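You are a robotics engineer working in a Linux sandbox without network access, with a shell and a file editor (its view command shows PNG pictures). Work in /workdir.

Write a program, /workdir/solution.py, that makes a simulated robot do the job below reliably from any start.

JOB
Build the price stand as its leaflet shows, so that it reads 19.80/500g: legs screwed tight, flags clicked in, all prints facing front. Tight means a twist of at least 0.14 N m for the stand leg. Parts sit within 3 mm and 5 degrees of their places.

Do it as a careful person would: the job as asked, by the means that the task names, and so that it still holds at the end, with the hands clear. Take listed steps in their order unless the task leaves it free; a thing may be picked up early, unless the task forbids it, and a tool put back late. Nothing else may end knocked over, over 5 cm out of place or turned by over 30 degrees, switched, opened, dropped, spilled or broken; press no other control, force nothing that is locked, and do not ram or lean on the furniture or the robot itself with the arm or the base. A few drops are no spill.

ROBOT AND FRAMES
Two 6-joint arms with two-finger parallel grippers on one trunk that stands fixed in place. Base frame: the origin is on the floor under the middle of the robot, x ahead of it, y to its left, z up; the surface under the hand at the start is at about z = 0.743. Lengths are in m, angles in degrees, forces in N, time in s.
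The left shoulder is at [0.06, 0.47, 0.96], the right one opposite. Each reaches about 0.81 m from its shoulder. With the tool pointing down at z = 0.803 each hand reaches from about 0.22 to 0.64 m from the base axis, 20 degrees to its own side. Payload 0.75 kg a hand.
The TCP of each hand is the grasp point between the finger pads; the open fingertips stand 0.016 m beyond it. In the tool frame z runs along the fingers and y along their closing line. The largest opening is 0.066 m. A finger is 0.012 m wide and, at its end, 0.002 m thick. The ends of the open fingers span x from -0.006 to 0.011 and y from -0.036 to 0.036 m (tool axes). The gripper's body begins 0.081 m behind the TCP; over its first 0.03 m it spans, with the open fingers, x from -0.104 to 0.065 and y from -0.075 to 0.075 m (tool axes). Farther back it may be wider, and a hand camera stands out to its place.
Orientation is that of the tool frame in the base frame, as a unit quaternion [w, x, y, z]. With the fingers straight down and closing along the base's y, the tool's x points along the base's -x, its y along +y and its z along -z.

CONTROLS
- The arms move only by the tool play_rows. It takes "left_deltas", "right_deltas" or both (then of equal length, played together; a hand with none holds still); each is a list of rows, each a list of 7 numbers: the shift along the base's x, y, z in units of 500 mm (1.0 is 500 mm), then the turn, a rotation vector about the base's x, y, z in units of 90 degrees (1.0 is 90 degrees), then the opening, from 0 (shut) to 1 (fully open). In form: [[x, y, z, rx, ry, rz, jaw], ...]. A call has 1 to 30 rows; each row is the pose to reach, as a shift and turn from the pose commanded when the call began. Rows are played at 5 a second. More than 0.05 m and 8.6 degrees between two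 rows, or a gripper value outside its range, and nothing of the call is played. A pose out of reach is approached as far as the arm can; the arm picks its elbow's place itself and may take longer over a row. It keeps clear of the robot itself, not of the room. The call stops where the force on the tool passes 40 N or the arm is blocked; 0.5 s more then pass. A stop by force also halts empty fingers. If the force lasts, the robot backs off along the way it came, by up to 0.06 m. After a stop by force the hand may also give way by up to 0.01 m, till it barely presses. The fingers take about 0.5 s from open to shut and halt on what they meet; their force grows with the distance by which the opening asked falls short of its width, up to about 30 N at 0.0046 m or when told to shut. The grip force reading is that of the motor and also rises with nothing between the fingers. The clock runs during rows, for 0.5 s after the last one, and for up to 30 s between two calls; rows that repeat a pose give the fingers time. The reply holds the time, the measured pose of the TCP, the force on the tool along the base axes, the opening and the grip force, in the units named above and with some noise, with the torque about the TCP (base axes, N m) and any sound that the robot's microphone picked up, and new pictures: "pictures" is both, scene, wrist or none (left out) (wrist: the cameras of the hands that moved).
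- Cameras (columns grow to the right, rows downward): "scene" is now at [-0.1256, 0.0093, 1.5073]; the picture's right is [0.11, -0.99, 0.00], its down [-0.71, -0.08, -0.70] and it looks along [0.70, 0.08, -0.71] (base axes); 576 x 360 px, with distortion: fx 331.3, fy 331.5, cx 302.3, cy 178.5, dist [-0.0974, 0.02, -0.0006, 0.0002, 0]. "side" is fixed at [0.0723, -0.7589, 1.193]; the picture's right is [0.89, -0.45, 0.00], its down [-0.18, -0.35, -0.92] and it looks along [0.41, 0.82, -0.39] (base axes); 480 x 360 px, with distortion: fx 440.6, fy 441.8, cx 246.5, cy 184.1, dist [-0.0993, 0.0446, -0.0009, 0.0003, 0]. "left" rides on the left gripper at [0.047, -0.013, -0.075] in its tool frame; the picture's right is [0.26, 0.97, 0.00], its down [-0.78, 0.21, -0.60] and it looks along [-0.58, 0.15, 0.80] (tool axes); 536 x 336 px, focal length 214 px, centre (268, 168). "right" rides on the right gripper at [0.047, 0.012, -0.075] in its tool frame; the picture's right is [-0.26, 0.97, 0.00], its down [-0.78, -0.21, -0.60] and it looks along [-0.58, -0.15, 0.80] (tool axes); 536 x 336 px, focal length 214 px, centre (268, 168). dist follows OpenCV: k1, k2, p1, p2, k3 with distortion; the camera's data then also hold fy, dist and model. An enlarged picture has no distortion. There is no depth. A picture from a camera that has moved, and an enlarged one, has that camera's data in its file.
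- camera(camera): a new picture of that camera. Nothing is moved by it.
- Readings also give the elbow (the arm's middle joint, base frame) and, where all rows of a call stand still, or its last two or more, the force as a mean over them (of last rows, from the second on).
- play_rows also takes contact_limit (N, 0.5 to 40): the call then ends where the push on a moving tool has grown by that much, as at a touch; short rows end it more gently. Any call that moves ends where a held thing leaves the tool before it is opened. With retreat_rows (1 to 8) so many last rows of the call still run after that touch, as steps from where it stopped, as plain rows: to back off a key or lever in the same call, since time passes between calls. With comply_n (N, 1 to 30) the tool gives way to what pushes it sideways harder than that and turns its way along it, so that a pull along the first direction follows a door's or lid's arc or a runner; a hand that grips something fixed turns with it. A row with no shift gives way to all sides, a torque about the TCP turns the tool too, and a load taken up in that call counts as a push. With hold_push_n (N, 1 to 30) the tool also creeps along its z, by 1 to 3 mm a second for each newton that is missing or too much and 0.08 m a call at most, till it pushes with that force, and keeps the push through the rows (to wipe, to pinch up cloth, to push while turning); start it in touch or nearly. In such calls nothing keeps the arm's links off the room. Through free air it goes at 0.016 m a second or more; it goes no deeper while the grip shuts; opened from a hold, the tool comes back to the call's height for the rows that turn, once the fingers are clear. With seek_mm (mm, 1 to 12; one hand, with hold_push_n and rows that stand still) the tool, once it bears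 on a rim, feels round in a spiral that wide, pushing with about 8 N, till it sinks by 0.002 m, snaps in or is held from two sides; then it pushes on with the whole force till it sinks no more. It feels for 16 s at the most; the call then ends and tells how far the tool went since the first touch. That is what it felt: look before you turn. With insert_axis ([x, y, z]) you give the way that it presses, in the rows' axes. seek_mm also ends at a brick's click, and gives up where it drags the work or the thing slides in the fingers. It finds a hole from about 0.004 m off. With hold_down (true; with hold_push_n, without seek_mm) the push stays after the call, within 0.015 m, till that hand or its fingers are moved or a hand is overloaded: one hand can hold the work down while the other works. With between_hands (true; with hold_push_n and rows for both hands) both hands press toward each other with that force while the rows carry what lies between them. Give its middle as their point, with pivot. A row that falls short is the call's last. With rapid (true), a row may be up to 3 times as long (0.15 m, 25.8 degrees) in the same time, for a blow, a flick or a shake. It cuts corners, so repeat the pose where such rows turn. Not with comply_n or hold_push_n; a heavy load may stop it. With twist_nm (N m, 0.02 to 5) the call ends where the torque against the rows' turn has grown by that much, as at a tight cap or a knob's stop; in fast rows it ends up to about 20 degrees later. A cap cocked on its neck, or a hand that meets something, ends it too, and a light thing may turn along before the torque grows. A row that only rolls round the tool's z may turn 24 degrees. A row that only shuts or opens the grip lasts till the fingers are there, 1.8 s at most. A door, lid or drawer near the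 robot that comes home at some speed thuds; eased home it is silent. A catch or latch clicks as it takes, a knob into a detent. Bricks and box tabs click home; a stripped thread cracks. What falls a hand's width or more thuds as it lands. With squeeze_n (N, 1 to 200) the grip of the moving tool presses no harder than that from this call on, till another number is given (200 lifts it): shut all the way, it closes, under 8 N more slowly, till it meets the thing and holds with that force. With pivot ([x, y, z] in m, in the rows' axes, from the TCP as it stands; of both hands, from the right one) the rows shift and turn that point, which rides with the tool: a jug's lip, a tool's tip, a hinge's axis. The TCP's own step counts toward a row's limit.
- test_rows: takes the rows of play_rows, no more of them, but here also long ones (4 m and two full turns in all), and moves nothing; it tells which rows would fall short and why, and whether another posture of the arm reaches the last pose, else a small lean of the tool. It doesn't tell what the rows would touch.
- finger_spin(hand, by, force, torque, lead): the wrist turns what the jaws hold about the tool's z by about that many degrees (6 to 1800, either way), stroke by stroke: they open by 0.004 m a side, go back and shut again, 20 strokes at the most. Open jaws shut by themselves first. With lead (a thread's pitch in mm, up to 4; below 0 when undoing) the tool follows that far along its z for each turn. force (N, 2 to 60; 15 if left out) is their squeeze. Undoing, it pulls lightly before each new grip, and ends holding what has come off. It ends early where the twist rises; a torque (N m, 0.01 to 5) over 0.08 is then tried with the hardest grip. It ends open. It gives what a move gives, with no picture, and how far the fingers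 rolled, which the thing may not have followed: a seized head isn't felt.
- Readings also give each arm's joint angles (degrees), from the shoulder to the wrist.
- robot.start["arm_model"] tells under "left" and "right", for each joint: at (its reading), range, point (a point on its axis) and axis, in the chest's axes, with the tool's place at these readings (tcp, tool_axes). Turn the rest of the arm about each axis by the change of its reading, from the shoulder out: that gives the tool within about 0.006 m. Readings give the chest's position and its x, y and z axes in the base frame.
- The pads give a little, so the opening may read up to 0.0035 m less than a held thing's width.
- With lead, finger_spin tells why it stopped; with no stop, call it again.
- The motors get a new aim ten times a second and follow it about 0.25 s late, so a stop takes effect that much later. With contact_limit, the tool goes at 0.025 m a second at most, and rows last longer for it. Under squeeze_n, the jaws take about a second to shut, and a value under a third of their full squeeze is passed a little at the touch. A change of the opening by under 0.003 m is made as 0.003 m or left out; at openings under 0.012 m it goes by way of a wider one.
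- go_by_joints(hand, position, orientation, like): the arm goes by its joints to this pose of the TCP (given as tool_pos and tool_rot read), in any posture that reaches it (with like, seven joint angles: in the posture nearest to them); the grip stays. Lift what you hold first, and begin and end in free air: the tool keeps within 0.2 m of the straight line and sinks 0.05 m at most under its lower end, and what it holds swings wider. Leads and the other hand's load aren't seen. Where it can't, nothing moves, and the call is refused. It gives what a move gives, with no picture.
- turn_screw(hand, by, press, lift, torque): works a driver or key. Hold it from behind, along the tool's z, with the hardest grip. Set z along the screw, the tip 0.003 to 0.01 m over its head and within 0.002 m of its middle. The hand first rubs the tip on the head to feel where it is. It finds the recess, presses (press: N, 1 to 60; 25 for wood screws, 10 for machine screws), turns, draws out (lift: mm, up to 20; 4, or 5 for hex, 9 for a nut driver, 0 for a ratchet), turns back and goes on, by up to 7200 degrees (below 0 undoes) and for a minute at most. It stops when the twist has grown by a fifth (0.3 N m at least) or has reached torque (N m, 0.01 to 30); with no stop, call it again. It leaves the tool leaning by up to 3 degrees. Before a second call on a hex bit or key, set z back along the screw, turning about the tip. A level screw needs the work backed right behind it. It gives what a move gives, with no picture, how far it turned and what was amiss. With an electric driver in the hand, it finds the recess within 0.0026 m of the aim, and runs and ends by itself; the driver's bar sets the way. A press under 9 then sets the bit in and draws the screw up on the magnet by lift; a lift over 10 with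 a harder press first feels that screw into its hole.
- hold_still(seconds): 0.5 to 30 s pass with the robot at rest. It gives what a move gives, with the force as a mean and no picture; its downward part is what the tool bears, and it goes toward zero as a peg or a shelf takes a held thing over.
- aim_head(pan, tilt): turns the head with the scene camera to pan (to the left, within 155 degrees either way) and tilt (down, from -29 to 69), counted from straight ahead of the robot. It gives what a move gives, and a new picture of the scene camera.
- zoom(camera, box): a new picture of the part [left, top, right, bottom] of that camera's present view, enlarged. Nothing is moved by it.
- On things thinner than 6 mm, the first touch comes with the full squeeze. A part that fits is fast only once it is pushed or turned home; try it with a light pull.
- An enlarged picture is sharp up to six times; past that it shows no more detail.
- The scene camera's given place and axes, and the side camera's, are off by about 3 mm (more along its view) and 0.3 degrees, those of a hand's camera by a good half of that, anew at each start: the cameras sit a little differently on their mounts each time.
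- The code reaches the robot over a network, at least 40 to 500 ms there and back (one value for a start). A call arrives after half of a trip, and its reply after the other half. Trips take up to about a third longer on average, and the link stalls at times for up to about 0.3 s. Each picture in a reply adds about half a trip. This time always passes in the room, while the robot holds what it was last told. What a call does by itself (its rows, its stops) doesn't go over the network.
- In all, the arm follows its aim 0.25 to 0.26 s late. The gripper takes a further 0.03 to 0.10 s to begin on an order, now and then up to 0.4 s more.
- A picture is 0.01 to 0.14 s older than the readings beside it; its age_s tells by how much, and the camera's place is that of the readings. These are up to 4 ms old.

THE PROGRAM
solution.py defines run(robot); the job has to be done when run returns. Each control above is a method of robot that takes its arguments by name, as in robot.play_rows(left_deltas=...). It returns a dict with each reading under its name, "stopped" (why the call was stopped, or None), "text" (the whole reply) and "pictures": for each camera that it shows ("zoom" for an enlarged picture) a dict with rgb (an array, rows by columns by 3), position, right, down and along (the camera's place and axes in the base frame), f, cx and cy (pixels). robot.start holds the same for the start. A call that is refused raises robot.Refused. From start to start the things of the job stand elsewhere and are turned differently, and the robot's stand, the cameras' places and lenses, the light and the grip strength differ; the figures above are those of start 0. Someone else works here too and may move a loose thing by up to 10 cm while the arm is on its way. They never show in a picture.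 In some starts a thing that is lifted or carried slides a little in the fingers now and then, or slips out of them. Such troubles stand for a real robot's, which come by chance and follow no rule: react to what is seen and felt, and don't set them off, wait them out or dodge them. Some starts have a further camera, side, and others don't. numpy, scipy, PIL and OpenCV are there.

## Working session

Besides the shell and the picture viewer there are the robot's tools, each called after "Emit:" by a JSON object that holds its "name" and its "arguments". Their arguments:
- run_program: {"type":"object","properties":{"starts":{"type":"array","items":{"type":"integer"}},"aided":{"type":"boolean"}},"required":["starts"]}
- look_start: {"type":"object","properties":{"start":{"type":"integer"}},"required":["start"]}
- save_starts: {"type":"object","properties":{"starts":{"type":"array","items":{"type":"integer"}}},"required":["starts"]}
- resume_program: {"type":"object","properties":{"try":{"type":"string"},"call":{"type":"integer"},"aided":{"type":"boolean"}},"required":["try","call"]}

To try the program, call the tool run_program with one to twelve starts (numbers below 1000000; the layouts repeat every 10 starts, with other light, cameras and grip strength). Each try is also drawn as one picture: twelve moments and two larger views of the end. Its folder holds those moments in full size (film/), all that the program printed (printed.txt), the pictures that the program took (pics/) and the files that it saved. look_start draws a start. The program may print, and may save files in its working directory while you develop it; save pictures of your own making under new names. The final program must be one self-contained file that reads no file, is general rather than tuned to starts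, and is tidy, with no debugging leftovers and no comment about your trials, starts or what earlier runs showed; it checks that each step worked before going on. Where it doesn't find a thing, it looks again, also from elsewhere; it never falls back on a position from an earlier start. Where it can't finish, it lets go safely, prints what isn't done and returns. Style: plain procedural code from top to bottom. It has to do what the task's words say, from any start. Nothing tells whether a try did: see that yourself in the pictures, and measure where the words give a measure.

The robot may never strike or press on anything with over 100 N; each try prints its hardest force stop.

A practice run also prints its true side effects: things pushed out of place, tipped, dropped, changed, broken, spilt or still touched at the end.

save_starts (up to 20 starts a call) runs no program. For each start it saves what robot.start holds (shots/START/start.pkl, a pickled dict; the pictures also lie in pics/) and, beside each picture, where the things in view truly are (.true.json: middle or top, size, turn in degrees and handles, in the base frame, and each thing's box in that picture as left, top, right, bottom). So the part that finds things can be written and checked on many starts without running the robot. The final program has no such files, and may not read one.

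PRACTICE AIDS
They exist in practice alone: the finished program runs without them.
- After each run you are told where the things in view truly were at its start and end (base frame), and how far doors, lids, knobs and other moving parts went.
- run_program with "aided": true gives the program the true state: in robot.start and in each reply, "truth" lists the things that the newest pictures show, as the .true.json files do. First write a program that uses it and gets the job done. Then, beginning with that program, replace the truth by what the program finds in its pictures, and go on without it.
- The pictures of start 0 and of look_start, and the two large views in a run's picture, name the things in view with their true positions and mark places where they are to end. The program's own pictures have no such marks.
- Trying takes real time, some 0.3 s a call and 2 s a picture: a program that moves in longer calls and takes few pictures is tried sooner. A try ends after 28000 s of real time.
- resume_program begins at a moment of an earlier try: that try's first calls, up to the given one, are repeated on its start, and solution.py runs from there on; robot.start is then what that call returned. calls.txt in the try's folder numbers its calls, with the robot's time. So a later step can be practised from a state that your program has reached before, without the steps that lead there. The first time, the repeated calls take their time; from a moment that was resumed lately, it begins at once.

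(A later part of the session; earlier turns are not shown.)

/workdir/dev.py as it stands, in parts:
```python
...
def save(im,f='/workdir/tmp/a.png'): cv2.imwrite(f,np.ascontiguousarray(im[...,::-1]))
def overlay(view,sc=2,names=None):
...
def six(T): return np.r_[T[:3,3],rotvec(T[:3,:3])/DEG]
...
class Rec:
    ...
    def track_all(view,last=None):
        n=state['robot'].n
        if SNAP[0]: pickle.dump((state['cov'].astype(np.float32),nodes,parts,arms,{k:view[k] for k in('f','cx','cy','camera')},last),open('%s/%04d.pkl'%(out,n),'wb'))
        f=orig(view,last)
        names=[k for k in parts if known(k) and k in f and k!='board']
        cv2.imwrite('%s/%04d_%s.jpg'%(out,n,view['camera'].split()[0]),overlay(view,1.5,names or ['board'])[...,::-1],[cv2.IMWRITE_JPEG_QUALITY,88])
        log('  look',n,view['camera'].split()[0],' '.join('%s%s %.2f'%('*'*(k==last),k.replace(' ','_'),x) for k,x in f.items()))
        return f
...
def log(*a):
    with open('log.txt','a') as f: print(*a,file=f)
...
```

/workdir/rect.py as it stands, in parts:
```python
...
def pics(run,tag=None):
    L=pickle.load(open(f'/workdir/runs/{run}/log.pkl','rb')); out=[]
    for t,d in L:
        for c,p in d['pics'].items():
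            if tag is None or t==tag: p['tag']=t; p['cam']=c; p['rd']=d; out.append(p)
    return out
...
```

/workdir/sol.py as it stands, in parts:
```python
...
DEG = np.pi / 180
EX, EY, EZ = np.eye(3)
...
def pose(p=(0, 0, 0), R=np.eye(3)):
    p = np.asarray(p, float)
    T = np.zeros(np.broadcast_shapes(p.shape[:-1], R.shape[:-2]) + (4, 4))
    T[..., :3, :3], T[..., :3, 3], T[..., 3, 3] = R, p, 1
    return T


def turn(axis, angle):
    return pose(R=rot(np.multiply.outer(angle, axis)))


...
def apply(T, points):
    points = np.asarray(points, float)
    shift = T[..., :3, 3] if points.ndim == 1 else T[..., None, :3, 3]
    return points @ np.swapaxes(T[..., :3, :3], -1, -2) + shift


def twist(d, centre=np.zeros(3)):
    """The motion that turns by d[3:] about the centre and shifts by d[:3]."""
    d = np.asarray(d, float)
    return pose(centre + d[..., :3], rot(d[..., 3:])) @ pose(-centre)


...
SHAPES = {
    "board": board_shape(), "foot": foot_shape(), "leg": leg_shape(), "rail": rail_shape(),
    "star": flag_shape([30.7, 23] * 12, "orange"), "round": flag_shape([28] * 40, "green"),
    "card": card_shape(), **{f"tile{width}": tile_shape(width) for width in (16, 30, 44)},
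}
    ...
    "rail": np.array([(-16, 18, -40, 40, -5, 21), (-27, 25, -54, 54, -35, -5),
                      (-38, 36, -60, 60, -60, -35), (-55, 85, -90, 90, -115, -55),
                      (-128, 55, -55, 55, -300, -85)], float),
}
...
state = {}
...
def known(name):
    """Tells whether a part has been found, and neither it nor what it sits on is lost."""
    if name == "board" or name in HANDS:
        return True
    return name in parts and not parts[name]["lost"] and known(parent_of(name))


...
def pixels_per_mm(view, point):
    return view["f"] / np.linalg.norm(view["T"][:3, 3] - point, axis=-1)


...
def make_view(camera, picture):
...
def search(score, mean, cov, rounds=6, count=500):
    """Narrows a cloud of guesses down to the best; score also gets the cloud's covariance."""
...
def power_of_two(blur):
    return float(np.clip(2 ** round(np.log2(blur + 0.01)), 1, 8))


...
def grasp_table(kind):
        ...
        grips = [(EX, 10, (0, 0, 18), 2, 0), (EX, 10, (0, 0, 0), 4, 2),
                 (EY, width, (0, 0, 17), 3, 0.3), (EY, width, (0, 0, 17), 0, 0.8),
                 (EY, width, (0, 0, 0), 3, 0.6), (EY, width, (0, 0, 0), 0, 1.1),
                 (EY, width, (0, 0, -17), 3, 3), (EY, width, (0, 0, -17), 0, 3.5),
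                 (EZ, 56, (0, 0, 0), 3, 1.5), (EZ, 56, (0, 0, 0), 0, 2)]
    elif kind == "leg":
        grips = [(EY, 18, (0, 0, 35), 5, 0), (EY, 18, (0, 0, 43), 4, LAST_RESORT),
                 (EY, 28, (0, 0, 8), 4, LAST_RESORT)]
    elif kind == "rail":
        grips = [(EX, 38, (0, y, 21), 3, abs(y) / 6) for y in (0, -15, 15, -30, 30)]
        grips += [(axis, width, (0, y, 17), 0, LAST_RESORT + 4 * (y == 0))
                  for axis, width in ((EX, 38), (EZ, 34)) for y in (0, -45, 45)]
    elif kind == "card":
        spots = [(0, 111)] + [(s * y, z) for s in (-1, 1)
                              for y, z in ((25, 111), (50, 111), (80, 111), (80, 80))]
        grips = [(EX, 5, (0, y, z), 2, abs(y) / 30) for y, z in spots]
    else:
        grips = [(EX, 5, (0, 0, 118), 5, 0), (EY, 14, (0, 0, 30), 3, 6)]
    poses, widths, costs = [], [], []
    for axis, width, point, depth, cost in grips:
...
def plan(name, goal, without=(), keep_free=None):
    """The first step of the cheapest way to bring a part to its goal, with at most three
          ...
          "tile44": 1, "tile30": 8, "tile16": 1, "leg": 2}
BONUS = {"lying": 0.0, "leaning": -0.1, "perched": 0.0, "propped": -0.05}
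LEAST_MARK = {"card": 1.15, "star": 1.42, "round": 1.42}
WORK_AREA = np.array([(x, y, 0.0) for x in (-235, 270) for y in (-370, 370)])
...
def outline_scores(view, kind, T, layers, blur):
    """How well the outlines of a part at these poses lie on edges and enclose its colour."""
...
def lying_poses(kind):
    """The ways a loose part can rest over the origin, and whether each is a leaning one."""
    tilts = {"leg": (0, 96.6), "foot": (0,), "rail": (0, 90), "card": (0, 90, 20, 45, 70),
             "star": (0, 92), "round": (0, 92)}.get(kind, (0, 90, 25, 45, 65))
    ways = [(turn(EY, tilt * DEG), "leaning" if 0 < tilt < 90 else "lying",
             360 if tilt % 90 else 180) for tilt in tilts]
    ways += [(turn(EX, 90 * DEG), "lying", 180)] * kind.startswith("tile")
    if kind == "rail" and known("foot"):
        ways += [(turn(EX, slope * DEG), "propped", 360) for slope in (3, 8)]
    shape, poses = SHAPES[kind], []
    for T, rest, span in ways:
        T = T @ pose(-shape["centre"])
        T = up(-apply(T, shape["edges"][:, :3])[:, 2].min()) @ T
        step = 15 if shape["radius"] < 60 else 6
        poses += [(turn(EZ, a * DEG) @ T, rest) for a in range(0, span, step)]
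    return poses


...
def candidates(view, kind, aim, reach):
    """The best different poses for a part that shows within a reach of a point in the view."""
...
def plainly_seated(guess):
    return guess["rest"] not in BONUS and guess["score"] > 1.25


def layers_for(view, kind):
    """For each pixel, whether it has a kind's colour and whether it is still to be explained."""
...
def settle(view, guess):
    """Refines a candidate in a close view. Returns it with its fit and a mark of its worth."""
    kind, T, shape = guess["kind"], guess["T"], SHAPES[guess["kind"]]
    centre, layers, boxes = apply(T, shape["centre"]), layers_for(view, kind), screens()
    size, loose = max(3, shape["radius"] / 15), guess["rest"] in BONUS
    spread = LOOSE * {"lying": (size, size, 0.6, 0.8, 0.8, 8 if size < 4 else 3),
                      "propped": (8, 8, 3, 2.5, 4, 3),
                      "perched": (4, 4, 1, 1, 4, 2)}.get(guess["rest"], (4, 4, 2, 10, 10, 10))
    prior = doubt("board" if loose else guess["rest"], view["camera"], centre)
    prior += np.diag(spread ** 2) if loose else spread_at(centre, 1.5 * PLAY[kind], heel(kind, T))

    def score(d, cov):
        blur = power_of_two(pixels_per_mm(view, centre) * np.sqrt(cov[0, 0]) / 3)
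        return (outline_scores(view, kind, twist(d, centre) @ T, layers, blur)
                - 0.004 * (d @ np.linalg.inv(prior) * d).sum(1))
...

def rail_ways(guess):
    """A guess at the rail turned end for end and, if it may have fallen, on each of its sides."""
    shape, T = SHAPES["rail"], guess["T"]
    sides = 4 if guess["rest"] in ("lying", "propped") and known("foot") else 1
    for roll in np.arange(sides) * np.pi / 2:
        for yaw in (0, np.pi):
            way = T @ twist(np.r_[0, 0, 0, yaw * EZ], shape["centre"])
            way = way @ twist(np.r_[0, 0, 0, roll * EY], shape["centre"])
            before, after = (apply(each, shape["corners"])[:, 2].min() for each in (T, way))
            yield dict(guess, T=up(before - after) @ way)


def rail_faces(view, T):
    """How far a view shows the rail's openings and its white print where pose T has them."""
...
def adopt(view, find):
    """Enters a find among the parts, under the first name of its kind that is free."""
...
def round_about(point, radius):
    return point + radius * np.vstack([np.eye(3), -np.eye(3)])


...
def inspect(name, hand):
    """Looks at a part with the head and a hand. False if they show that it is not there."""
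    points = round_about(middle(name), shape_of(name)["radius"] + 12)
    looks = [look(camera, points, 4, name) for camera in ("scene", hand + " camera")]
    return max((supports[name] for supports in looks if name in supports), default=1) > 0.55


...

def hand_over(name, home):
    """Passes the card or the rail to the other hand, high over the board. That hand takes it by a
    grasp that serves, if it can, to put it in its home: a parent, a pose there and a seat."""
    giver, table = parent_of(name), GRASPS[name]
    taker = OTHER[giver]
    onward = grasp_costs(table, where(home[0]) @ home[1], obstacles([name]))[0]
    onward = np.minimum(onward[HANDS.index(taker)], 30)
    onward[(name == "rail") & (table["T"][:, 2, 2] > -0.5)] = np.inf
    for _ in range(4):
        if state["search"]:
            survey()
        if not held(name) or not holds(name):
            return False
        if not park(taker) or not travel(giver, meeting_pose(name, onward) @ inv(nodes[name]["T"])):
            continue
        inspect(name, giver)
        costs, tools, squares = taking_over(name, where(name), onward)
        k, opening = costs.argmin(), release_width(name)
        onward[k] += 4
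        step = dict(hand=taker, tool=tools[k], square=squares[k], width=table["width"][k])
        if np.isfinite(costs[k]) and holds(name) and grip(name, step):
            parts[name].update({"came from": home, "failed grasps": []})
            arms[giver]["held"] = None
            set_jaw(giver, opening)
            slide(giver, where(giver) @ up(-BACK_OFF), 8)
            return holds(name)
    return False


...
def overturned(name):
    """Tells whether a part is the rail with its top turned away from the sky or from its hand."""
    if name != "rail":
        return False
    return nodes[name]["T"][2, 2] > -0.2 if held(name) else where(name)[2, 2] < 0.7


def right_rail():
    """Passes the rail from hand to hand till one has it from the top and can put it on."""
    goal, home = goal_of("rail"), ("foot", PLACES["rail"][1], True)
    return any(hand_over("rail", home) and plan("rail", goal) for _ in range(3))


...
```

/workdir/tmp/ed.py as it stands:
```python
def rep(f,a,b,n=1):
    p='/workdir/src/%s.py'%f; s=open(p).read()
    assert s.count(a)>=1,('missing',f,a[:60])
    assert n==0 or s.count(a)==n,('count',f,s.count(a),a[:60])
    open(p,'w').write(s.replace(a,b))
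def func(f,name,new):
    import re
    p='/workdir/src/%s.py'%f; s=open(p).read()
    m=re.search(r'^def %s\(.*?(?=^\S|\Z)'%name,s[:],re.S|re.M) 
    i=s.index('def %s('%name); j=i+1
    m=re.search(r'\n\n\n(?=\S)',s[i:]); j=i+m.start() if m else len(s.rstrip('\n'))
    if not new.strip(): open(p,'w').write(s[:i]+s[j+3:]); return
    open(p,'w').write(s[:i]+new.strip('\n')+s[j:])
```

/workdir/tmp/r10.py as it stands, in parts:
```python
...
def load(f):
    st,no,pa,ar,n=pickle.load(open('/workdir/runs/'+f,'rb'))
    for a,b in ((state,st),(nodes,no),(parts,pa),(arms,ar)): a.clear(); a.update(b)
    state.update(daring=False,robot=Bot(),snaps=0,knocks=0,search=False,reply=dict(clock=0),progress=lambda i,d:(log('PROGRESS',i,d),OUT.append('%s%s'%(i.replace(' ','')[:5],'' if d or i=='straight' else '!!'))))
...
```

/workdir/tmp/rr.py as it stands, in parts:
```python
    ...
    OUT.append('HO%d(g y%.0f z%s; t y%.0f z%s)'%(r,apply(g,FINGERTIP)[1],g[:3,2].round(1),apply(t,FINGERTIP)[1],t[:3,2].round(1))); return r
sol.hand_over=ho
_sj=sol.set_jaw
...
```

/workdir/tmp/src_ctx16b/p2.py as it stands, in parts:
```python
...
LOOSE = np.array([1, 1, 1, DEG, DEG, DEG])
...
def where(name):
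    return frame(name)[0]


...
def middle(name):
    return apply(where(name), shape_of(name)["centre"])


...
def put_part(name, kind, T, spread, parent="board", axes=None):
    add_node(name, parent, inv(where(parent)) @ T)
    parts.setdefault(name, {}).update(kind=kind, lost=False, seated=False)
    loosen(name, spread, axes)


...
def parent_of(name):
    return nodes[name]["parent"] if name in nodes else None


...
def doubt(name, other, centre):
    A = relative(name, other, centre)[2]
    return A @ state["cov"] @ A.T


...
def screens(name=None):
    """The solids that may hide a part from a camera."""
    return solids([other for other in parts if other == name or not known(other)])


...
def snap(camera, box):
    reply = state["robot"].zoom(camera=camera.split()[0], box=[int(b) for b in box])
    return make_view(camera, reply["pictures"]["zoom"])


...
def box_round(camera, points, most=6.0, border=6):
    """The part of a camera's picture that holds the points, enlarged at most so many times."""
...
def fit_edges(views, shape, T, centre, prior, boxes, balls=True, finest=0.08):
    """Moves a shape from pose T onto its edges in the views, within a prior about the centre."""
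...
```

```bash
cd /workdir && cat > tmp/e.py <<'EOF'
from ed import *
rep('p5','''    if kind == "rail" and known("foot"):
        ways += [(turn(EX, slope * DEG), "propped", 360) for slope in (3, 8)]
''','')
rep('p5','"propped": -0.05}','"fallen": -0.05}')
rep('p5','''"propped": (8, 8, 3, 2.5, 4, 3),''','''"fallen": (4, 4, 4, 1.5, 6, 1.5),''')
func('p5','rail_ways','''def turned_round(guess, axis):
    return dict(guess, T=guess["T"] @ twist(np.r_[0, 0, 0, np.pi * axis], SHAPES["rail"]["centre"]))


def fallen_rail(view, guess):
    """Finds for a rail that has fallen about where a guess has it: rolled over by any angle,
    and propped up on other things."""
    shape, layers, heart = SHAPES["rail"], layers_for(view, "rail"), guess["heart"]
    ray, yaw = heart - view["T"][:3, 3], np.arctan2(-guess["T"][0, 1], guess["T"][1, 1])
    finds, spread = [], np.diag(np.array([6, 15, 5, 3 * DEG, 4 * DEG]) ** 2)

    def poses(d):
        T = turn(EZ, yaw + d[:, 3]) @ turn(EX, d[:, 4]) @ turn(EY, roll) @ pose(-shape["centre"])
        height = np.abs(d[:, 2]) - apply(T, shape["corners"])[..., 2].min(1)
        return pose(heart + d[:, :3] * (1, 1, 0) + np.outer(height - heart[2], ray / ray[2])) @ T

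    def score(d, cov):
        blur = power_of_two(pixels_per_mm(view, heart) * np.sqrt(cov[0, 0]) / 3)
        return outline_scores(view, "rail", poses(d), layers, blur) - 0.004 * np.abs(d[:, 2])

    for roll in np.arange(0, 180, 15) * DEG:
        T = poses(search(score, np.zeros(5), spread, 5, 100)[None])[0]
        finds.append(settle(view, dict(guess, T=T, rest="fallen")))
    finds = sorted(filter(None, finds), key=lambda find: -find["mark"])[:5]
    ways = [turned_round(dict(find, T=find["fit"]["T"]), axis)
            for find in finds for axis in (EX, EY, EZ)]
    return finds + list(filter(None, (settle(view, way) for way in ways)))
''')
rep('p5','''        if kind == "rail":
            rivals = [way for g in rivals for way in rail_ways(g)]
        rivals = [r for r in (settle(close, g) for g in rivals) if r]
''','''        rivals += [turned_round(g, EZ) for g in rivals if g["kind"] == "rail"]
        finds = list(filter(None, (settle(close, g) for g in rivals)))
        if kind == "rail" and known("foot") and rivals and rivals[0]["score"] > 0.8:
            finds += fallen_rail(close, rivals[0])
        rivals = finds
''')
EOF
cd tmp && python3 e.py; cd ..; cat > tmp/f1.py <<'EOF'
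from dev import *
run,n=sys.argv[1],int(sys.argv[2]); pics=[int(a) for a in sys.argv[3:]]
cov,no,pa,ar,v,last=pickle.load(open('/workdir/runs/%s/ov/%04d.pkl'%(run,n),'rb'))
st=pickle.load(open('/workdir/runs/%s/ck_ready.pkl'%run,'rb'))[0]
for a,b in ((state,st),(nodes,no),(parts,pa),(arms,ar)): a.clear(); a.update(b)
state['cov']=cov.astype(float); state['daring']=False
def pic(k):
    f='/workdir/runs/%s/pics/%03d_zoom'%(run,k); j=json.load(open(f+'.json'))
    return make_view(v['camera'],dict(f=j['f'],cx=j['cx'],cy=j['cy'],rgb=cv2.imread(f+'.png')[...,::-1].copy()))
wide=pic(pics[0]); close=pic(pics[1]); track_all(wide); close=pic(pics[1])
t=time.time(); spots=sorted(candidates(wide,'rail',WORK_AREA.mean(0),1000),key=lambda g:-g['score']-plainly_seated(g))
for g in spots[:4]: print('spot',g['rest'],six(g['T']).round(),round(g['score'],2))
riv=sorted(candidates(close,'rail',spots[0]['heart'],90),key=lambda g:-g['score']-plainly_seated(g))
for g in riv[:4]: print('rival',g['rest'],six(g['T']).round(),round(g['score'],2))
print(time.time()-t); t=time.time()
finds=[r for r in (settle(close,g) for g in riv[:3]+[turned_round(g,EZ) for g in riv[:3]]) if r]+fallen_rail(close,riv[0]); print(time.time()-t)
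finds.sort(key=lambda r:-(r["mark"] + 0.3 * (np.log(r["area"]) + plainly_seated(r) + r["faces"])))
for r in finds[:9]: T=r['fit']['T']; print(r['rest'],apply(T,SHAPES['rail']['centre']).round(),'long',T[:3,1].round(2),'top',T[:3,2].round(2),'front',(-T[:3,0]).round(1),'sup %.2f out %.2f mark %.2f faces %.2f'%(r['fit']['support'],r['outline'],r['mark'],r['faces']))
adopt(close,finds[0]); cv2.imwrite('tmp/s.png',overlay(close,2,['rail'])[...,::-1])
EOF
./py tmp/f1.py 063_start291 50 450 451
```

```text
spot lying [57. 23.  0.  0.  0. 12.] 1.33
spot lying [ 69. -28.   0.   0.   0.  12.] 1.19
spot lying [44. 74.  0.  0.  0. 12.] 1.07
spot foot [-25.   1.  62.   0.   0.   0.] 1.06
rival lying [40. 20. 19. -9. 90.  9.] 1.35
rival lying [57. 23.  0.  0.  0. 12.] 1.35
rival lying [ 69. -28.   0.   0.   0.  12.] 1.2
rival lying [ 53. -31.  19.  -9.  90.   9.] 1.18
0.5461621284484863
2.0699563026428223
fallen [58. 17. 26.] long [-0.26  0.96  0.  ] top [ 0.88  0.24 -0.41] front [0.4 0.1 0.9] sup 0.95 out 1.38 mark 1.59 faces 0.60
fallen [46. 15. 23.] long [ 0.26 -0.97  0.  ] top [0.86 0.23 0.46] front [ 0.4  0.1 -0.9] sup 0.99 out 1.46 mark 1.67 faces 0.00
fallen [44. 15. 25.] long [-0.26  0.97 -0.  ] top [-0.86 -0.23 -0.46] front [ 0.4  0.1 -0.9] sup 0.99 out 1.40 mark 1.64 faces 0.00
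fallen [60. 17. 24.] long [ 0.25 -0.97  0.01] top [ 0.89  0.23 -0.41] front [-0.4 -0.1 -0.9] sup 0.95 out 1.40 mark 1.60 faces -0.07
fallen [53. 15. 29.] long [-0.27  0.96  0.01] top [-0.54 -0.14 -0.83] front [ 0.8  0.2 -0.6] sup 0.89 out 1.31 mark 1.49 faces 0.00
fallen [54. 15. 27.] long [ 0.26 -0.96 -0.  ] top [0.54 0.15 0.83] front [ 0.8  0.2 -0.6] sup 0.89 out 1.32 mark 1.49 faces 0.00
fallen [44. 15. 25.] long [ 0.25 -0.97  0.01] top [-0.85 -0.23 -0.47] front [-0.5 -0.1  0.9] sup 0.99 out 1.44 mark 1.66 faces -1.00
fallen [42. 14. 28.] long [-0.24  0.97 -0.02] top [0.86 0.23 0.47] front [-0.5 -0.1  0.9] sup 0.97 out 1.43 mark 1.64 faces -1.00
fallen [55. 16. 26.] long [-0.27  0.96  0.01] top [0.54 0.14 0.83] front [-0.8 -0.2  0.6] sup 0.88 out 1.36 mark 1.51 faces -1.00
```

View /workdir/tmp/s.png

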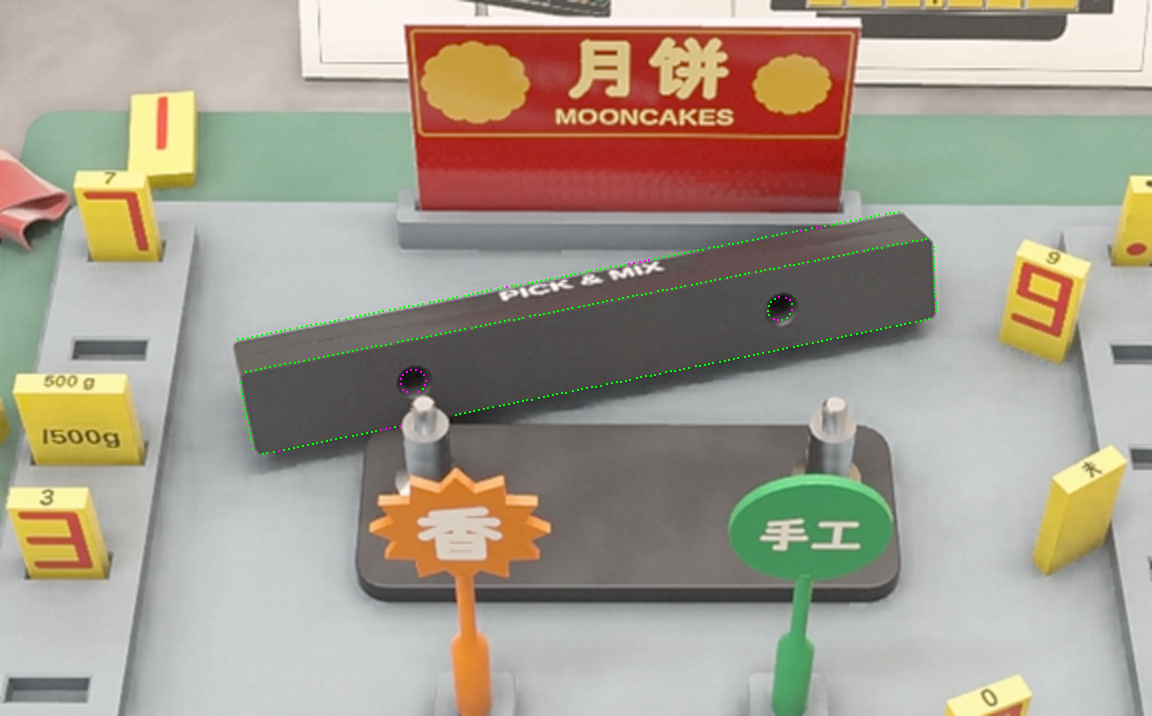

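```bash
cd /workdir && for r in 6 6.5 7; do sed -i -E "s/arc\(\(0, y, 0\), [0-9.]+, 0, 2 \* np.pi/arc((0, y, 0), $r, 0, 2 * np.pi/" src/p1.py; ./py tmp/f1.py 063_start291 50 450 451 | grep fallen | head -2; done; ls runs/045_start238/pics/*.png | sed 's/.*\///' | sort -n | awk -F_ '$1>=590 && $1<=625' | tr '\n' ' '; python3 - <<'EOF'
import pickle,glob,json,sys
sys.path.insert(0,'/workdir')
v=pickle.load(open('runs/045_start238/ov/0545.pkl','rb'))[4]
for f in sorted(glob.glob('runs/045_start238/pics/*_zoom.json')):
    j=json.load(open(f))
    if abs(j['f']-v['f'])+abs(j['cx']-v['cx'])+abs(j['cy']-v['cy'])<0.3: print(f)
EOF
```

```text
fallen [58. 17. 26.] long [-0.26  0.96  0.  ] top [ 0.88  0.24 -0.41] front [0.4 0.1 0.9] sup 0.94 out 1.39 mark 1.58 faces 1.33
fallen [60. 17. 24.] long [ 0.25 -0.97  0.01] top [ 0.88  0.23 -0.41] front [-0.4 -0.1 -0.9] sup 0.94 out 1.42 mark 1.60 faces 0.12
fallen [58. 17. 26.] long [-0.26  0.96  0.  ] top [ 0.88  0.24 -0.41] front [0.4 0.1 0.9] sup 0.94 out 1.39 mark 1.58 faces 1.31
fallen [60. 17. 24.] long [ 0.26 -0.97  0.01] top [ 0.88  0.23 -0.41] front [-0.4 -0.1 -0.9] sup 0.95 out 1.42 mark 1.61 faces 0.49
fallen [58. 17. 26.] long [-0.26  0.96  0.  ] top [ 0.88  0.24 -0.41] front [0.4 0.1 0.9] sup 0.94 out 1.39 mark 1.59 faces 1.51
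fallen [60. 17. 24.] long [ 0.26 -0.97  0.  ] top [ 0.88  0.23 -0.41] front [-0.4 -0.1 -0.9] sup 0.94 out 1.42 mark 1.60 faces 0.62
590_zoom.png 591_zoom.png 592_zoom.png 593_zoom.png 594_zoom.png 596_zoom.png 597_zoom.png 598_zoom.png 599_zoom.png 600_zoom.png 602_zoom.png 606_zoom.png 609_zoom.png 612_zoom.png 615_zoom.png 616_zoom.png 618_zoom.png 619_zoom.png 620_zoom.png 621_zoom.png 622_zoom.png 624_zoom.png 625_zoom.png runs/045_start238/pics/019_zoom.json
runs/045_start238/pics/020_zoom.json
runs/045_start238/pics/021_zoom.json
runs/045_start238/pics/051_zoom.json
runs/045_start238/pics/299_zoom.json
runs/045_start238/pics/417_zoom.json
runs/045_start238/pics/491_zoom.json
runs/045_start238/pics/509_zoom.json
runs/045_start238/pics/524_zoom.json
runs/045_start238/pics/539_zoom.json
runs/045_start238/pics/555_zoom.json
runs/045_start238/pics/571_zoom.json
runs/045_start238/pics/590_zoom.json
runs/045_start238/pics/591_zoom.json
runs/045_start238/pics/596_zoom.json
```

```bash
cd /workdir && sed -i -E "s/arc\(\(0, y, 0\), [0-9.]+, 0, 2 \* np.pi/arc((0, y, 0), 6.8, 0, 2 * np.pi/" src/p1.py; for k in 597 598; do ./py tmp/f1.py 045_start238 545 596 $k 2>&1 | tail -9 | head -5; cp tmp/s.png tmp/s$k.png; done; python3 -c "
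from PIL import Image
a=[Image.open('tmp/s%d.png'%k) for k in (597,598)]
M=Image.new('RGB',(1600,500))
for i,im in enumerate(a): im.thumbnail((800,500)); M.paste(im,(800*i,0))
M.save('tmp/s.png')"
```

```text
fallen [-106.   47.   44.] long [ 0.7   0.71 -0.1 ] top [-0.71  0.67 -0.22] front [ 0.1 -0.2 -1. ] sup 0.86 out 0.98 mark 1.30 faces 0.00
fallen [-107.   46.   44.] long [-0.7  -0.71  0.08] top [ 0.71 -0.67  0.22] front [ 0.1 -0.2 -1. ] sup 0.82 out 0.97 mark 1.26 faces 0.00
lying [-91.  51.  17.] long [ 0.68  0.74 -0.01] top [0.01 0.   1.  ] front [-0.7  0.7  0. ] sup 0.43 out 1.16 mark 1.01 faces 0.08
fallen [-104.   46.   43.] long [-0.7  -0.71  0.08] top [-0.7   0.66 -0.27] front [-0.1  0.2  1. ] sup 0.90 out 0.90 mark 1.30 faces -1.00
fallen [-106.   47.   44.] long [ 0.7   0.71 -0.09] top [ 0.71 -0.67  0.22] front [-0.1  0.2  1. ] sup 0.81 out 1.01 mark 1.26 faces -1.00
fallen [-105.   49.   39.] long [-0.69 -0.72  0.06] top [ 0.72 -0.69  0.04] front [-0.  -0.1 -1. ] sup 0.88 out 1.11 mark 1.39 faces 0.09
lying [-91.  51.  17.] long [ 0.68  0.74 -0.01] top [0.01 0.   1.  ] front [-0.7  0.7  0. ] sup 0.44 out 1.42 mark 1.15 faces -0.15
fallen [-105.   49.   38.] long [ 0.69  0.72 -0.06] top [ 0.72 -0.69  0.04] front [0.  0.1 1. ] sup 0.88 out 1.03 mark 1.35 faces -0.86
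fallen [-104.   50.   37.] long [ 0.69  0.72 -0.06] top [-0.72  0.69  0.  ] front [-0. -0. -1.] sup 0.57 out 1.12 mark 1.08 faces -0.13
fallen [-100.   48.   29.] long [-0.68 -0.73  0.03] top [ 0.49 -0.49 -0.72] front [-0.5  0.5 -0.7] sup 0.53 out 1.08 mark 1.03 faces -0.03
```

View /workdir/tmp/s.png

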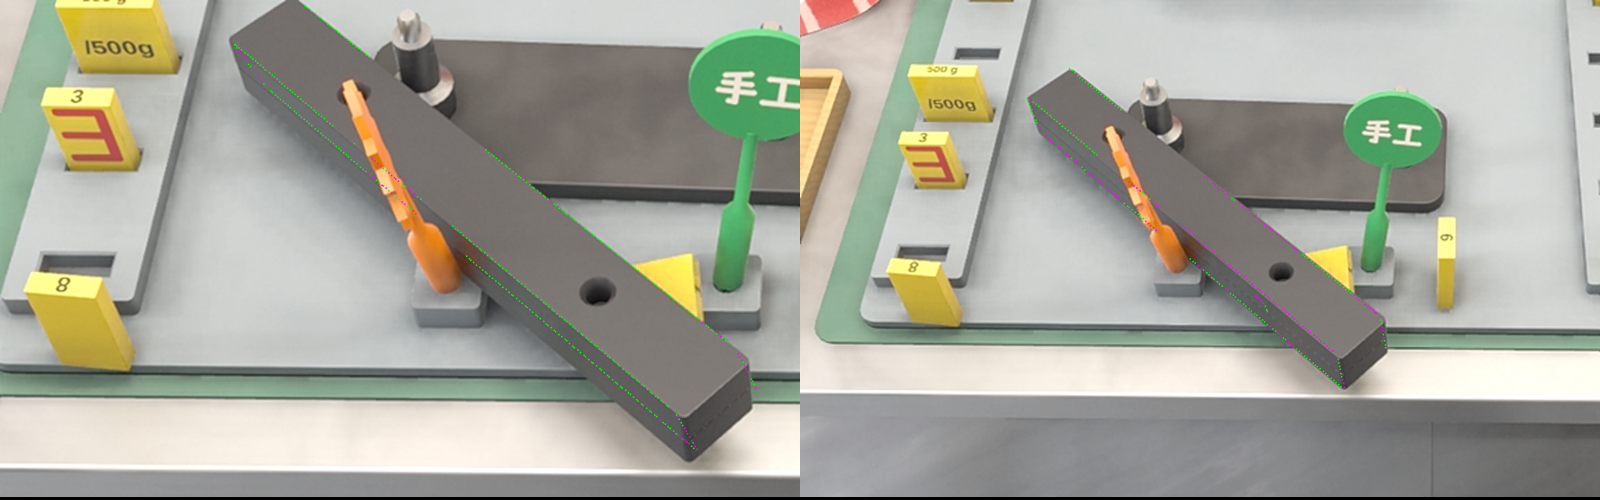

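```bash
cd /workdir && cat > tmp/e.py <<'EOF'
from ed import *
rep('p5','''        finds.append(settle(view, dict(guess, T=T, rest="fallen")))
    finds = sorted(filter(None, finds), key=lambda find: -find["mark"])[:5]
    ways = [turned_round(dict(find, T=find["fit"]["T"]), axis)
            for find in finds for axis in (EX, EY, EZ)]
    return finds + list(filter(None, (settle(view, way) for way in ways)))
''','''        for axis in (0 * EX, EX, EY, EZ):
            yield turned_round(dict(guess, T=T, rest="fallen"), axis)
''')
rep('p5','''    finds, spread = [], np.diag(np.array([6, 15, 5, 3 * DEG, 4 * DEG]) ** 2)
''','''    spread = np.diag(np.array([6, 15, 8, 3 * DEG, 4 * DEG]) ** 2)
''')
rep('p5','''"""Finds for a rail that has fallen about where a guess has it: rolled over by any angle,
    and propped up on other things."""''','''"""Yields guesses at a rail that has fallen about where a guess has it: rolled over by any
    angle, and propped up on other things."""''')
rep('p5','''- 0.004 * np.abs(d[:, 2])''','''- 0.002 * np.abs(d[:, 2])''')
rep('p5','''        finds = list(filter(None, (settle(close, g) for g in rivals)))
        if kind == "rail" and known("foot") and rivals and rivals[0]["score"] > 0.8:
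            finds += fallen_rail(close, rivals[0])
        rivals = finds
''','''        if kind == "rail" and known("foot") and rivals and rivals[0]["score"] > 0.8:
            rivals += fallen_rail(close, rivals[0])
        rivals = [r for r in (settle(close, g) for g in rivals) if r]
''')
EOF
cd tmp && python3 e.py; cd ..; sed -i 's/finds=\[r for r in (settle(close,g) for g in riv\[:3\]+\[turned_round(g,EZ) for g in riv\[:3\]\]) if r\]+fallen_rail(close,riv\[0\])/finds=[r for r in (settle(close,g) for g in riv[:3]+[turned_round(g,EZ) for g in riv[:3]]+list(fallen_rail(close,riv[0]))) if r]/' tmp/f1.py; ./py tmp/f1.py 063_start291 50 450 451 | tail -10 | head -4; for k in 597 598; do ./py tmp/f1.py 045_start238 545 596 $k 2>&1 | tail -15 | head -11; cp tmp/s.png tmp/s$k.png; done; python3 -c "
from PIL import Image
a=[Image.open('tmp/s%d.png'%k) for k in (597,598)]
M=Image.new('RGB',(1600,500))
for i,im in enumerate(a): im.thumbnail((800,500)); M.paste(im,(800*i,0))
M.save('tmp/s.png')"
```

```text
3.3205978870391846
fallen [55. 17. 30.] long [-0.28  0.96  0.02] top [ 0.87  0.26 -0.41] front [0.4 0.1 0.9] sup 0.93 out 1.33 mark 1.55 faces 1.67
fallen [50. 16. 35.] long [ 0.29 -0.96 -0.04] top [ 0.87  0.28 -0.41] front [-0.4 -0.1 -0.9] sup 0.93 out 1.25 mark 1.51 faces 0.50
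fallen [44. 13. 26.] long [-0.27  0.96  0.01] top [-0.85 -0.24 -0.46] front [ 0.4  0.1 -0.9] sup 0.99 out 1.50 mark 1.69 faces 0.00
rival lying [-96.  48.   0.   0.   0. 138.] 1.44
rival lying [ -83.   37.   19. -103.   39.  103.] 1.31
rival lying [ -19.  113.   19. -103.   39.  103.] 0.95
rival lying [-57.  86.  12.   0.   0. 132.] 0.9
0.4949336051940918
3.5081710815429688
fallen [-128.   44.   71.] long [ 0.7   0.7  -0.11] top [-0.71  0.7  -0.06] front [-0.  -0.1 -1. ] sup 0.79 out 1.13 mark 1.30 faces 0.00
fallen [-101.   44.   24.] long [-0.66 -0.75 -0.06] top [ 0.03  0.05 -1.  ] front [-0.8  0.7  0. ] sup 0.58 out 1.09 mark 1.08 faces 0.64
fallen [-110.   45.   49.] long [ 0.7   0.7  -0.11] top [-0.71  0.67 -0.22] front [ 0.1 -0.2 -1. ] sup 0.85 out 1.00 mark 1.30 faces 0.00
fallen [-127.   44.   71.] long [-0.7 -0.7  0.1] top [ 0.71 -0.7   0.06] front [-0.  -0.1 -1. ] sup 0.73 out 1.14 mark 1.25 faces 0.00
fallen [-108.   46.   47.] long [-0.7  -0.7   0.11] top [ 0.71 -0.67  0.22] front [ 0.1 -0.2 -1. ] sup 0.80 out 0.97 mark 1.24 faces 0.00
rival lying [-96.  48.   0.   0.   0. 138.] 1.54
rival lying [ -83.   37.   19. -103.   39.  103.] 1.45
rival lying [-134.  -14.   19. -103.   39.  103.] 1.09
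rival lying [-134.   10.    0.    0.    0.  138.] 1.06
0.5502068996429443
3.668393611907959
fallen [-102.   49.   33.] long [-0.68 -0.73  0.03] top [-0.03 -0.02 -1.  ] front [-0.7  0.7  0. ] sup 0.91 out 1.36 mark 1.54 faces 1.73
fallen [-101.   49.   33.] long [ 0.68  0.73 -0.04] top [-0.03 -0.02 -1.  ] front [ 0.7 -0.7 -0. ] sup 0.92 out 1.36 mark 1.55 faces 0.62
fallen [-108.   49.   44.] long [-0.69 -0.72  0.07] top [ 0.72 -0.69  0.04] front [-0.  -0.1 -1. ] sup 0.89 out 1.16 mark 1.42 faces 0.00
fallen [-96.  48.  28.] long [-0.68 -0.74  0.02] top [ 0.12 -0.14 -0.98] front [-0.7  0.7 -0.2] sup 0.66 out 0.92 mark 1.08 faces 0.33
lying [-91.  51.  17.] long [ 0.68  0.74 -0.01] top [0.01 0.   1.  ] front [-0.7  0.7  0. ] sup 0.45 out 1.42 mark 1.15 faces -0.15
```

View /workdir/tmp/s.png

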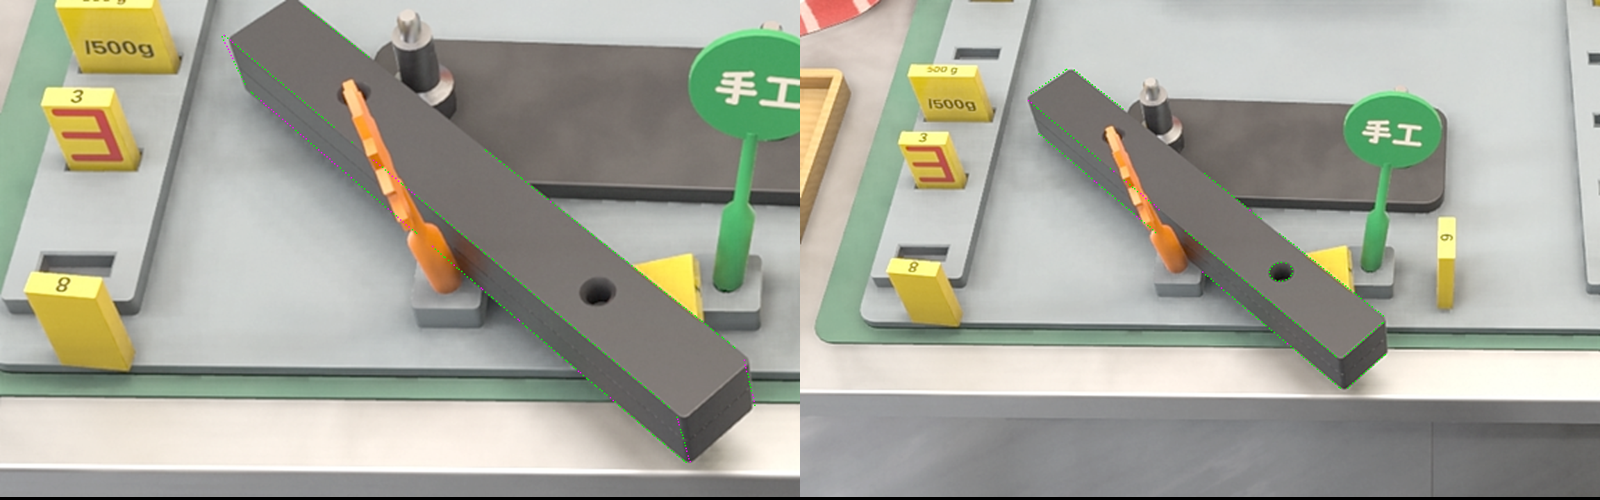

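```bash
cd /workdir && cat > tmp/e.py <<'EOF'
from ed import *
rep('p1','''(-38, 36, -60, 60, -60, -35), (-55, 85, -90, 90, -115, -55),
                      (-128, 55, -55, 55, -300, -85)], float),''','''(-38, 36, -60, 60, -60, -35), (-35, 32, -89, 89, -111, -60),
                      (-50, 82, -42, 42, -111, -52), (-123, 50, -48, 48, -300, -85)], float),''')
rep('p6','''def hand_over(name, home):''','''def look_over_rail():
    """Looks afresh which way round the held rail is, now that its faces show plainly."""
    hand, shape, centre = parent_of("rail"), SHAPES["rail"], middle("rail")
    views = [snap(camera, box_round(camera, round_about(centre, shape["radius"] + 15)))
             for camera in ("scene", hand + " camera")]

    def mark(T):
        priors = (doubt("rail", view["camera"], centre) + np.diag(LOOSE ** 2) for view in views)
        fits = (fit_edges([view], shape, T, centre, prior, screens("rail"))
                for view, prior in zip(views, priors))
        return sum(fit["support"] + 0.3 * rail_faces(view, fit["T"])
                   for view, fit in zip(views, fits) if fit)

    ways = [where("rail") @ twist(np.r_[0, 0, 0, roll * EY], shape["centre"]) @ turn(EZ, yaw)
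            for roll in np.arange(4) * np.pi / 2 for yaw in (0, np.pi)]
    best = np.argmax([mark(T) - 0.15 * bool(k) for k, T in enumerate(ways)])
    if best:
        put_part("rail", "rail", ways[best], 1.5 * LOOSE, hand, where(hand) @ pose(FINGERTIP))
    return best == 0


def hand_over(name, home):''')
rep('p6','''        inspect(name, giver)
        costs, tools''','''        inspect(name, giver)
        if name == "rail" and not look_over_rail():
            return not overturned(name)
        costs, tools''')
EOF
cd tmp && python3 e.py; cd ..; grep -n "def put_part" -A16 src/p2.py; grep -n "def screens" -A10 src/p2.py;  grep -n "^def track\b" -A32 src/p2.py; grep -n "^def snap" -A14 src/p2.py; grep -n "^def box_round" -A18 src/p2.py
```

```text
86:def put_part(name, kind, T, spread, parent="board", axes=None):
87-    add_node(name, parent, inv(where(parent)) @ T)
88-    parts.setdefault(name, {}).update(kind=kind, lost=False, seated=False)
89-    loosen(name, spread, axes)
90-
91-
92-def drop_part(name):
93-    for child in [n for n in nodes if parent_of(n) == name]:
94-        hang(child, "board")
95-    drop_node(name)
96-    parts.pop(name, None)
97-
98-
99-def known(name):
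100-    """Tells whether a part has been found, and neither it nor what it sits on is lost."""
101-    if name == "board" or name in HANDS:
102-        return True
251:def screens(name=None):
252-    """The solids that may hide a part from a camera."""
253-    return solids([other for other in parts if other == name or not known(other)])
254-
255-
256-def true_links(hand, q):
257-    base = where("base")
258-    return [base @ T for T in links(hand, q + joint_error(hand))]
259-
260-
261-def joint_error(hand):
542:def track(view, name, may_shift=True):
543-    """Fits a part to a view, more freely if it seems to have shifted. None if it hardly shows."""
544-    camera, shape, boxes = view["camera"], printed_shape(name), screens(name)
545-    view["T"], T, centre = where(camera), where(name), middle(name)
546-    prior = doubt(name, camera, centre)
547-    fit = fit_edges([view], shape, T, centre, prior, boxes)
548-    if fit is None:
549-        return None
550-    if may_shift and (fit["support"] < (0.6 if name == "board" else 0.73) or fit["surprise"] > 20):
551-        least = 0.86 if name.startswith("tile") and is_loose(name) else 0.7
552-        for node, spread, axes in ways_to_shift(name, camera):
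553-            wider = prior + spread_at(centre, spread, axes)
554-            again = fit_edges([view], shape, T, centre, wider, boxes)
555-            if again and again["support"] > least and again["surprise"] < 20 and (
556-                    again["support"] > fit["support"] + 0.15 or fit["surprise"] > 20):
557-                loosen(node, spread, axes)
558-                fit = again
559-                break
560-    if fit["support"] > 0.55 and fit["surprise"] < 30:
561-        if fit["support"] > 0.7:
562-            read_tile(view, name, fit["T"])
563-        absorb(name, camera, centre, inv(view["T"]) @ fit["T"], fit["info"], fit["pull"])
564-        view["T"] = where(camera)
565-    return fit
566-
567-
568-def align_camera(view, names):
569-    """Sets a camera roughly right by all these parts together, since one alone may mislead."""
570-    camera = view["camera"]
571-    edges = np.vstack([seen_edges(view, shape_of(n), where(n), screens(n)) for n in names])
572-    if len(edges):
573-        scene = dict(edges=edges, lathes=(), cores=np.zeros((0, 6)), radius=150)
574-        centre = edges[:, :3].mean(0)
327:def snap(camera, box):
328-    reply = state["robot"].zoom(camera=camera.split()[0], box=[int(b) for b in box])
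329-    return make_view(camera, reply["pictures"]["zoom"])
330-
331-
332-def make_view(camera, picture):
333-    view = {key: picture[key] for key in ("rgb", "f", "cx", "cy")}
334-    tones = cv2.GaussianBlur(np.sqrt(view["rgb"].astype(np.float32) + 4), (0, 0), 0.7)
335-    grain = np.median(np.linalg.norm(tones[::3, 2:] - tones[::3, :-2], axis=2)) / 2
336-    view.update(camera=camera, T=where(camera), tones=tones, grain=grain, fields={},
337-                balls=robot_balls())
338-    return view
339-
340-
341-def box_round(camera, points, most=6.0, border=6):
341:def box_round(camera, points, most=6.0, border=6):
342-    """The part of a camera's picture that holds the points, enlarged at most so many times."""
343-    size = np.array(state["lens"][camera]["rgb"].shape[1::-1])
344-    pixels = np.clip(lens_pixels(camera, points), 0, size)
345-    low, high = pixels.min(0) - border, pixels.max(0) + border
346-    half = size / 2 * np.clip(((high - low) / size).max(), 1 / most, 1)
347-    centre = np.clip((low + high) / 2, half, size - half)
348-    return np.round(np.r_[centre - half, centre + half])
349-
350-
351-def sample(image, pixels, border=cv2.BORDER_REPLICATE):
352-    flat = pixels.reshape(-1, 2).astype(np.float32)
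353-    rows = np.pad(flat, ((0, 256 - len(flat) % 256), (0, 0))).reshape(-1, 256, 2)
354-    values = cv2.remap(image, rows, None, cv2.INTER_LINEAR, borderMode=border)
355-    channels = image.shape[2:]
356-    return values.reshape((-1,) + channels)[:len(flat)].reshape(pixels.shape[:-1] + channels)
357-
358-
359-def edge_field(view, blur):
```

```bash
cd /workdir && cat > tmp/e.py <<'EOF'
from ed import *
rep('p6','''where(hand) @ pose(FINGERTIP))
    return best == 0''','''where(hand) @ pose(FINGERTIP))
        parts["rail"]["width"] = arms[hand]["opening"] + 1
    return best == 0''')
rep('p6','''    """Looks afresh which way round the held rail is, now that its faces show plainly."""''','''    """Looks afresh which way round the held rail is, now that its faces show plainly. Tells
    whether it is as it was thought to be."""''')
rep('p7','''plan("rail", goal) for _ in range(3))''','''plan("rail", goal) for _ in range(4))''')
EOF
cd tmp && python3 e.py; cd ..; sed -i 's/^sol.hand_over=ho/sol.hand_over=ho; sol.look_over_rail=lambda: True/' tmp/rr.py; for s in 34 53 57 77; do timeout 100 ./py tmp/rr.py $s $((s+1)) | cut -c1-260; done; sed -n 385,398p runs/063_start291/calls.txt; head -3 runs/063_start291/calls.txt
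```

```text
34 roll 90 slope 0 yaw 181 [80.  3. 19.] True l r gap33/164 HO1(g y-45 z[ 0.6  0.8 -0. ]; t y1 z[ 0.   0.2 -1. ]) HO0(g y1 z[ 0.   0.2 -1. ]; t y1 z[ 0.   0.2 -1. ]) HO0(g y1 z[ 0.   0.2 -1. ]; t y1 z[ 0.   0.2 -1. ]) HO0(g y1 z[ 0.   0.2 -1. ]; t y1 z[ 0.   0
53 roll 90 slope 0 yaw 206 [38. 60. 19.] True l r gap28/122 HO1(g y45 z[ 0.9  0.5 -0. ]; t y-45 z[-0.   0.2 -1. ]) rail 3s
57 roll 90 slope 0 yaw 177 [ 19. -36.  19.] True r OUT[24.  0.] HO0(g y-45 z[ 0.9 -0.5  0. ]; t y-45 z[ 0.9 -0.5  0. ]) l gap28/133 HO1(g y-45 z[ 0.9 -0.5  0. ]; t y45 z[ 0.  -0.2 -1. ]) r gap35/105 HO1(g y45 z[ 0.  -0.2 -1. ]; t y2 z[ 0.   0.8 -0.6]) rail 9s
77 roll -90 slope 6 yaw 155 [-74.  37. 319.] False r HO0(g y-45 z[-0.8 -0.6  0. ]; t y-45 z[-0.8 -0.6  0. ]) HO0(g y-45 z[-0.8 -0.6  0. ]; t y-45 z[-0.8 -0.6  0. ]) HO0(g y-45 z[-0.8 -0.6  0. ]; t y-45 z[-0.8 -0.6  0. ]) HO0(g y-45 z[-0.8 -0.6  0. ]; t y-45 z[
385 654.9 s zoom
386 655.9 s zoom
387 656.7 s zoom
388 657.6 s zoom
389 658.6 s zoom
390 659.5 s zoom
391 660.4 s zoom
392 671.3 s zoom
393 672.1 s zoom
394 676.0 s play_rows
395 676.1 s zoom
396 677.0 s zoom
397 681.8 s play_rows
398 685.1 s play_rows
1 0.9 s go_by_joints
2 2.2 s play_rows
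3 2.4 s zoom
```

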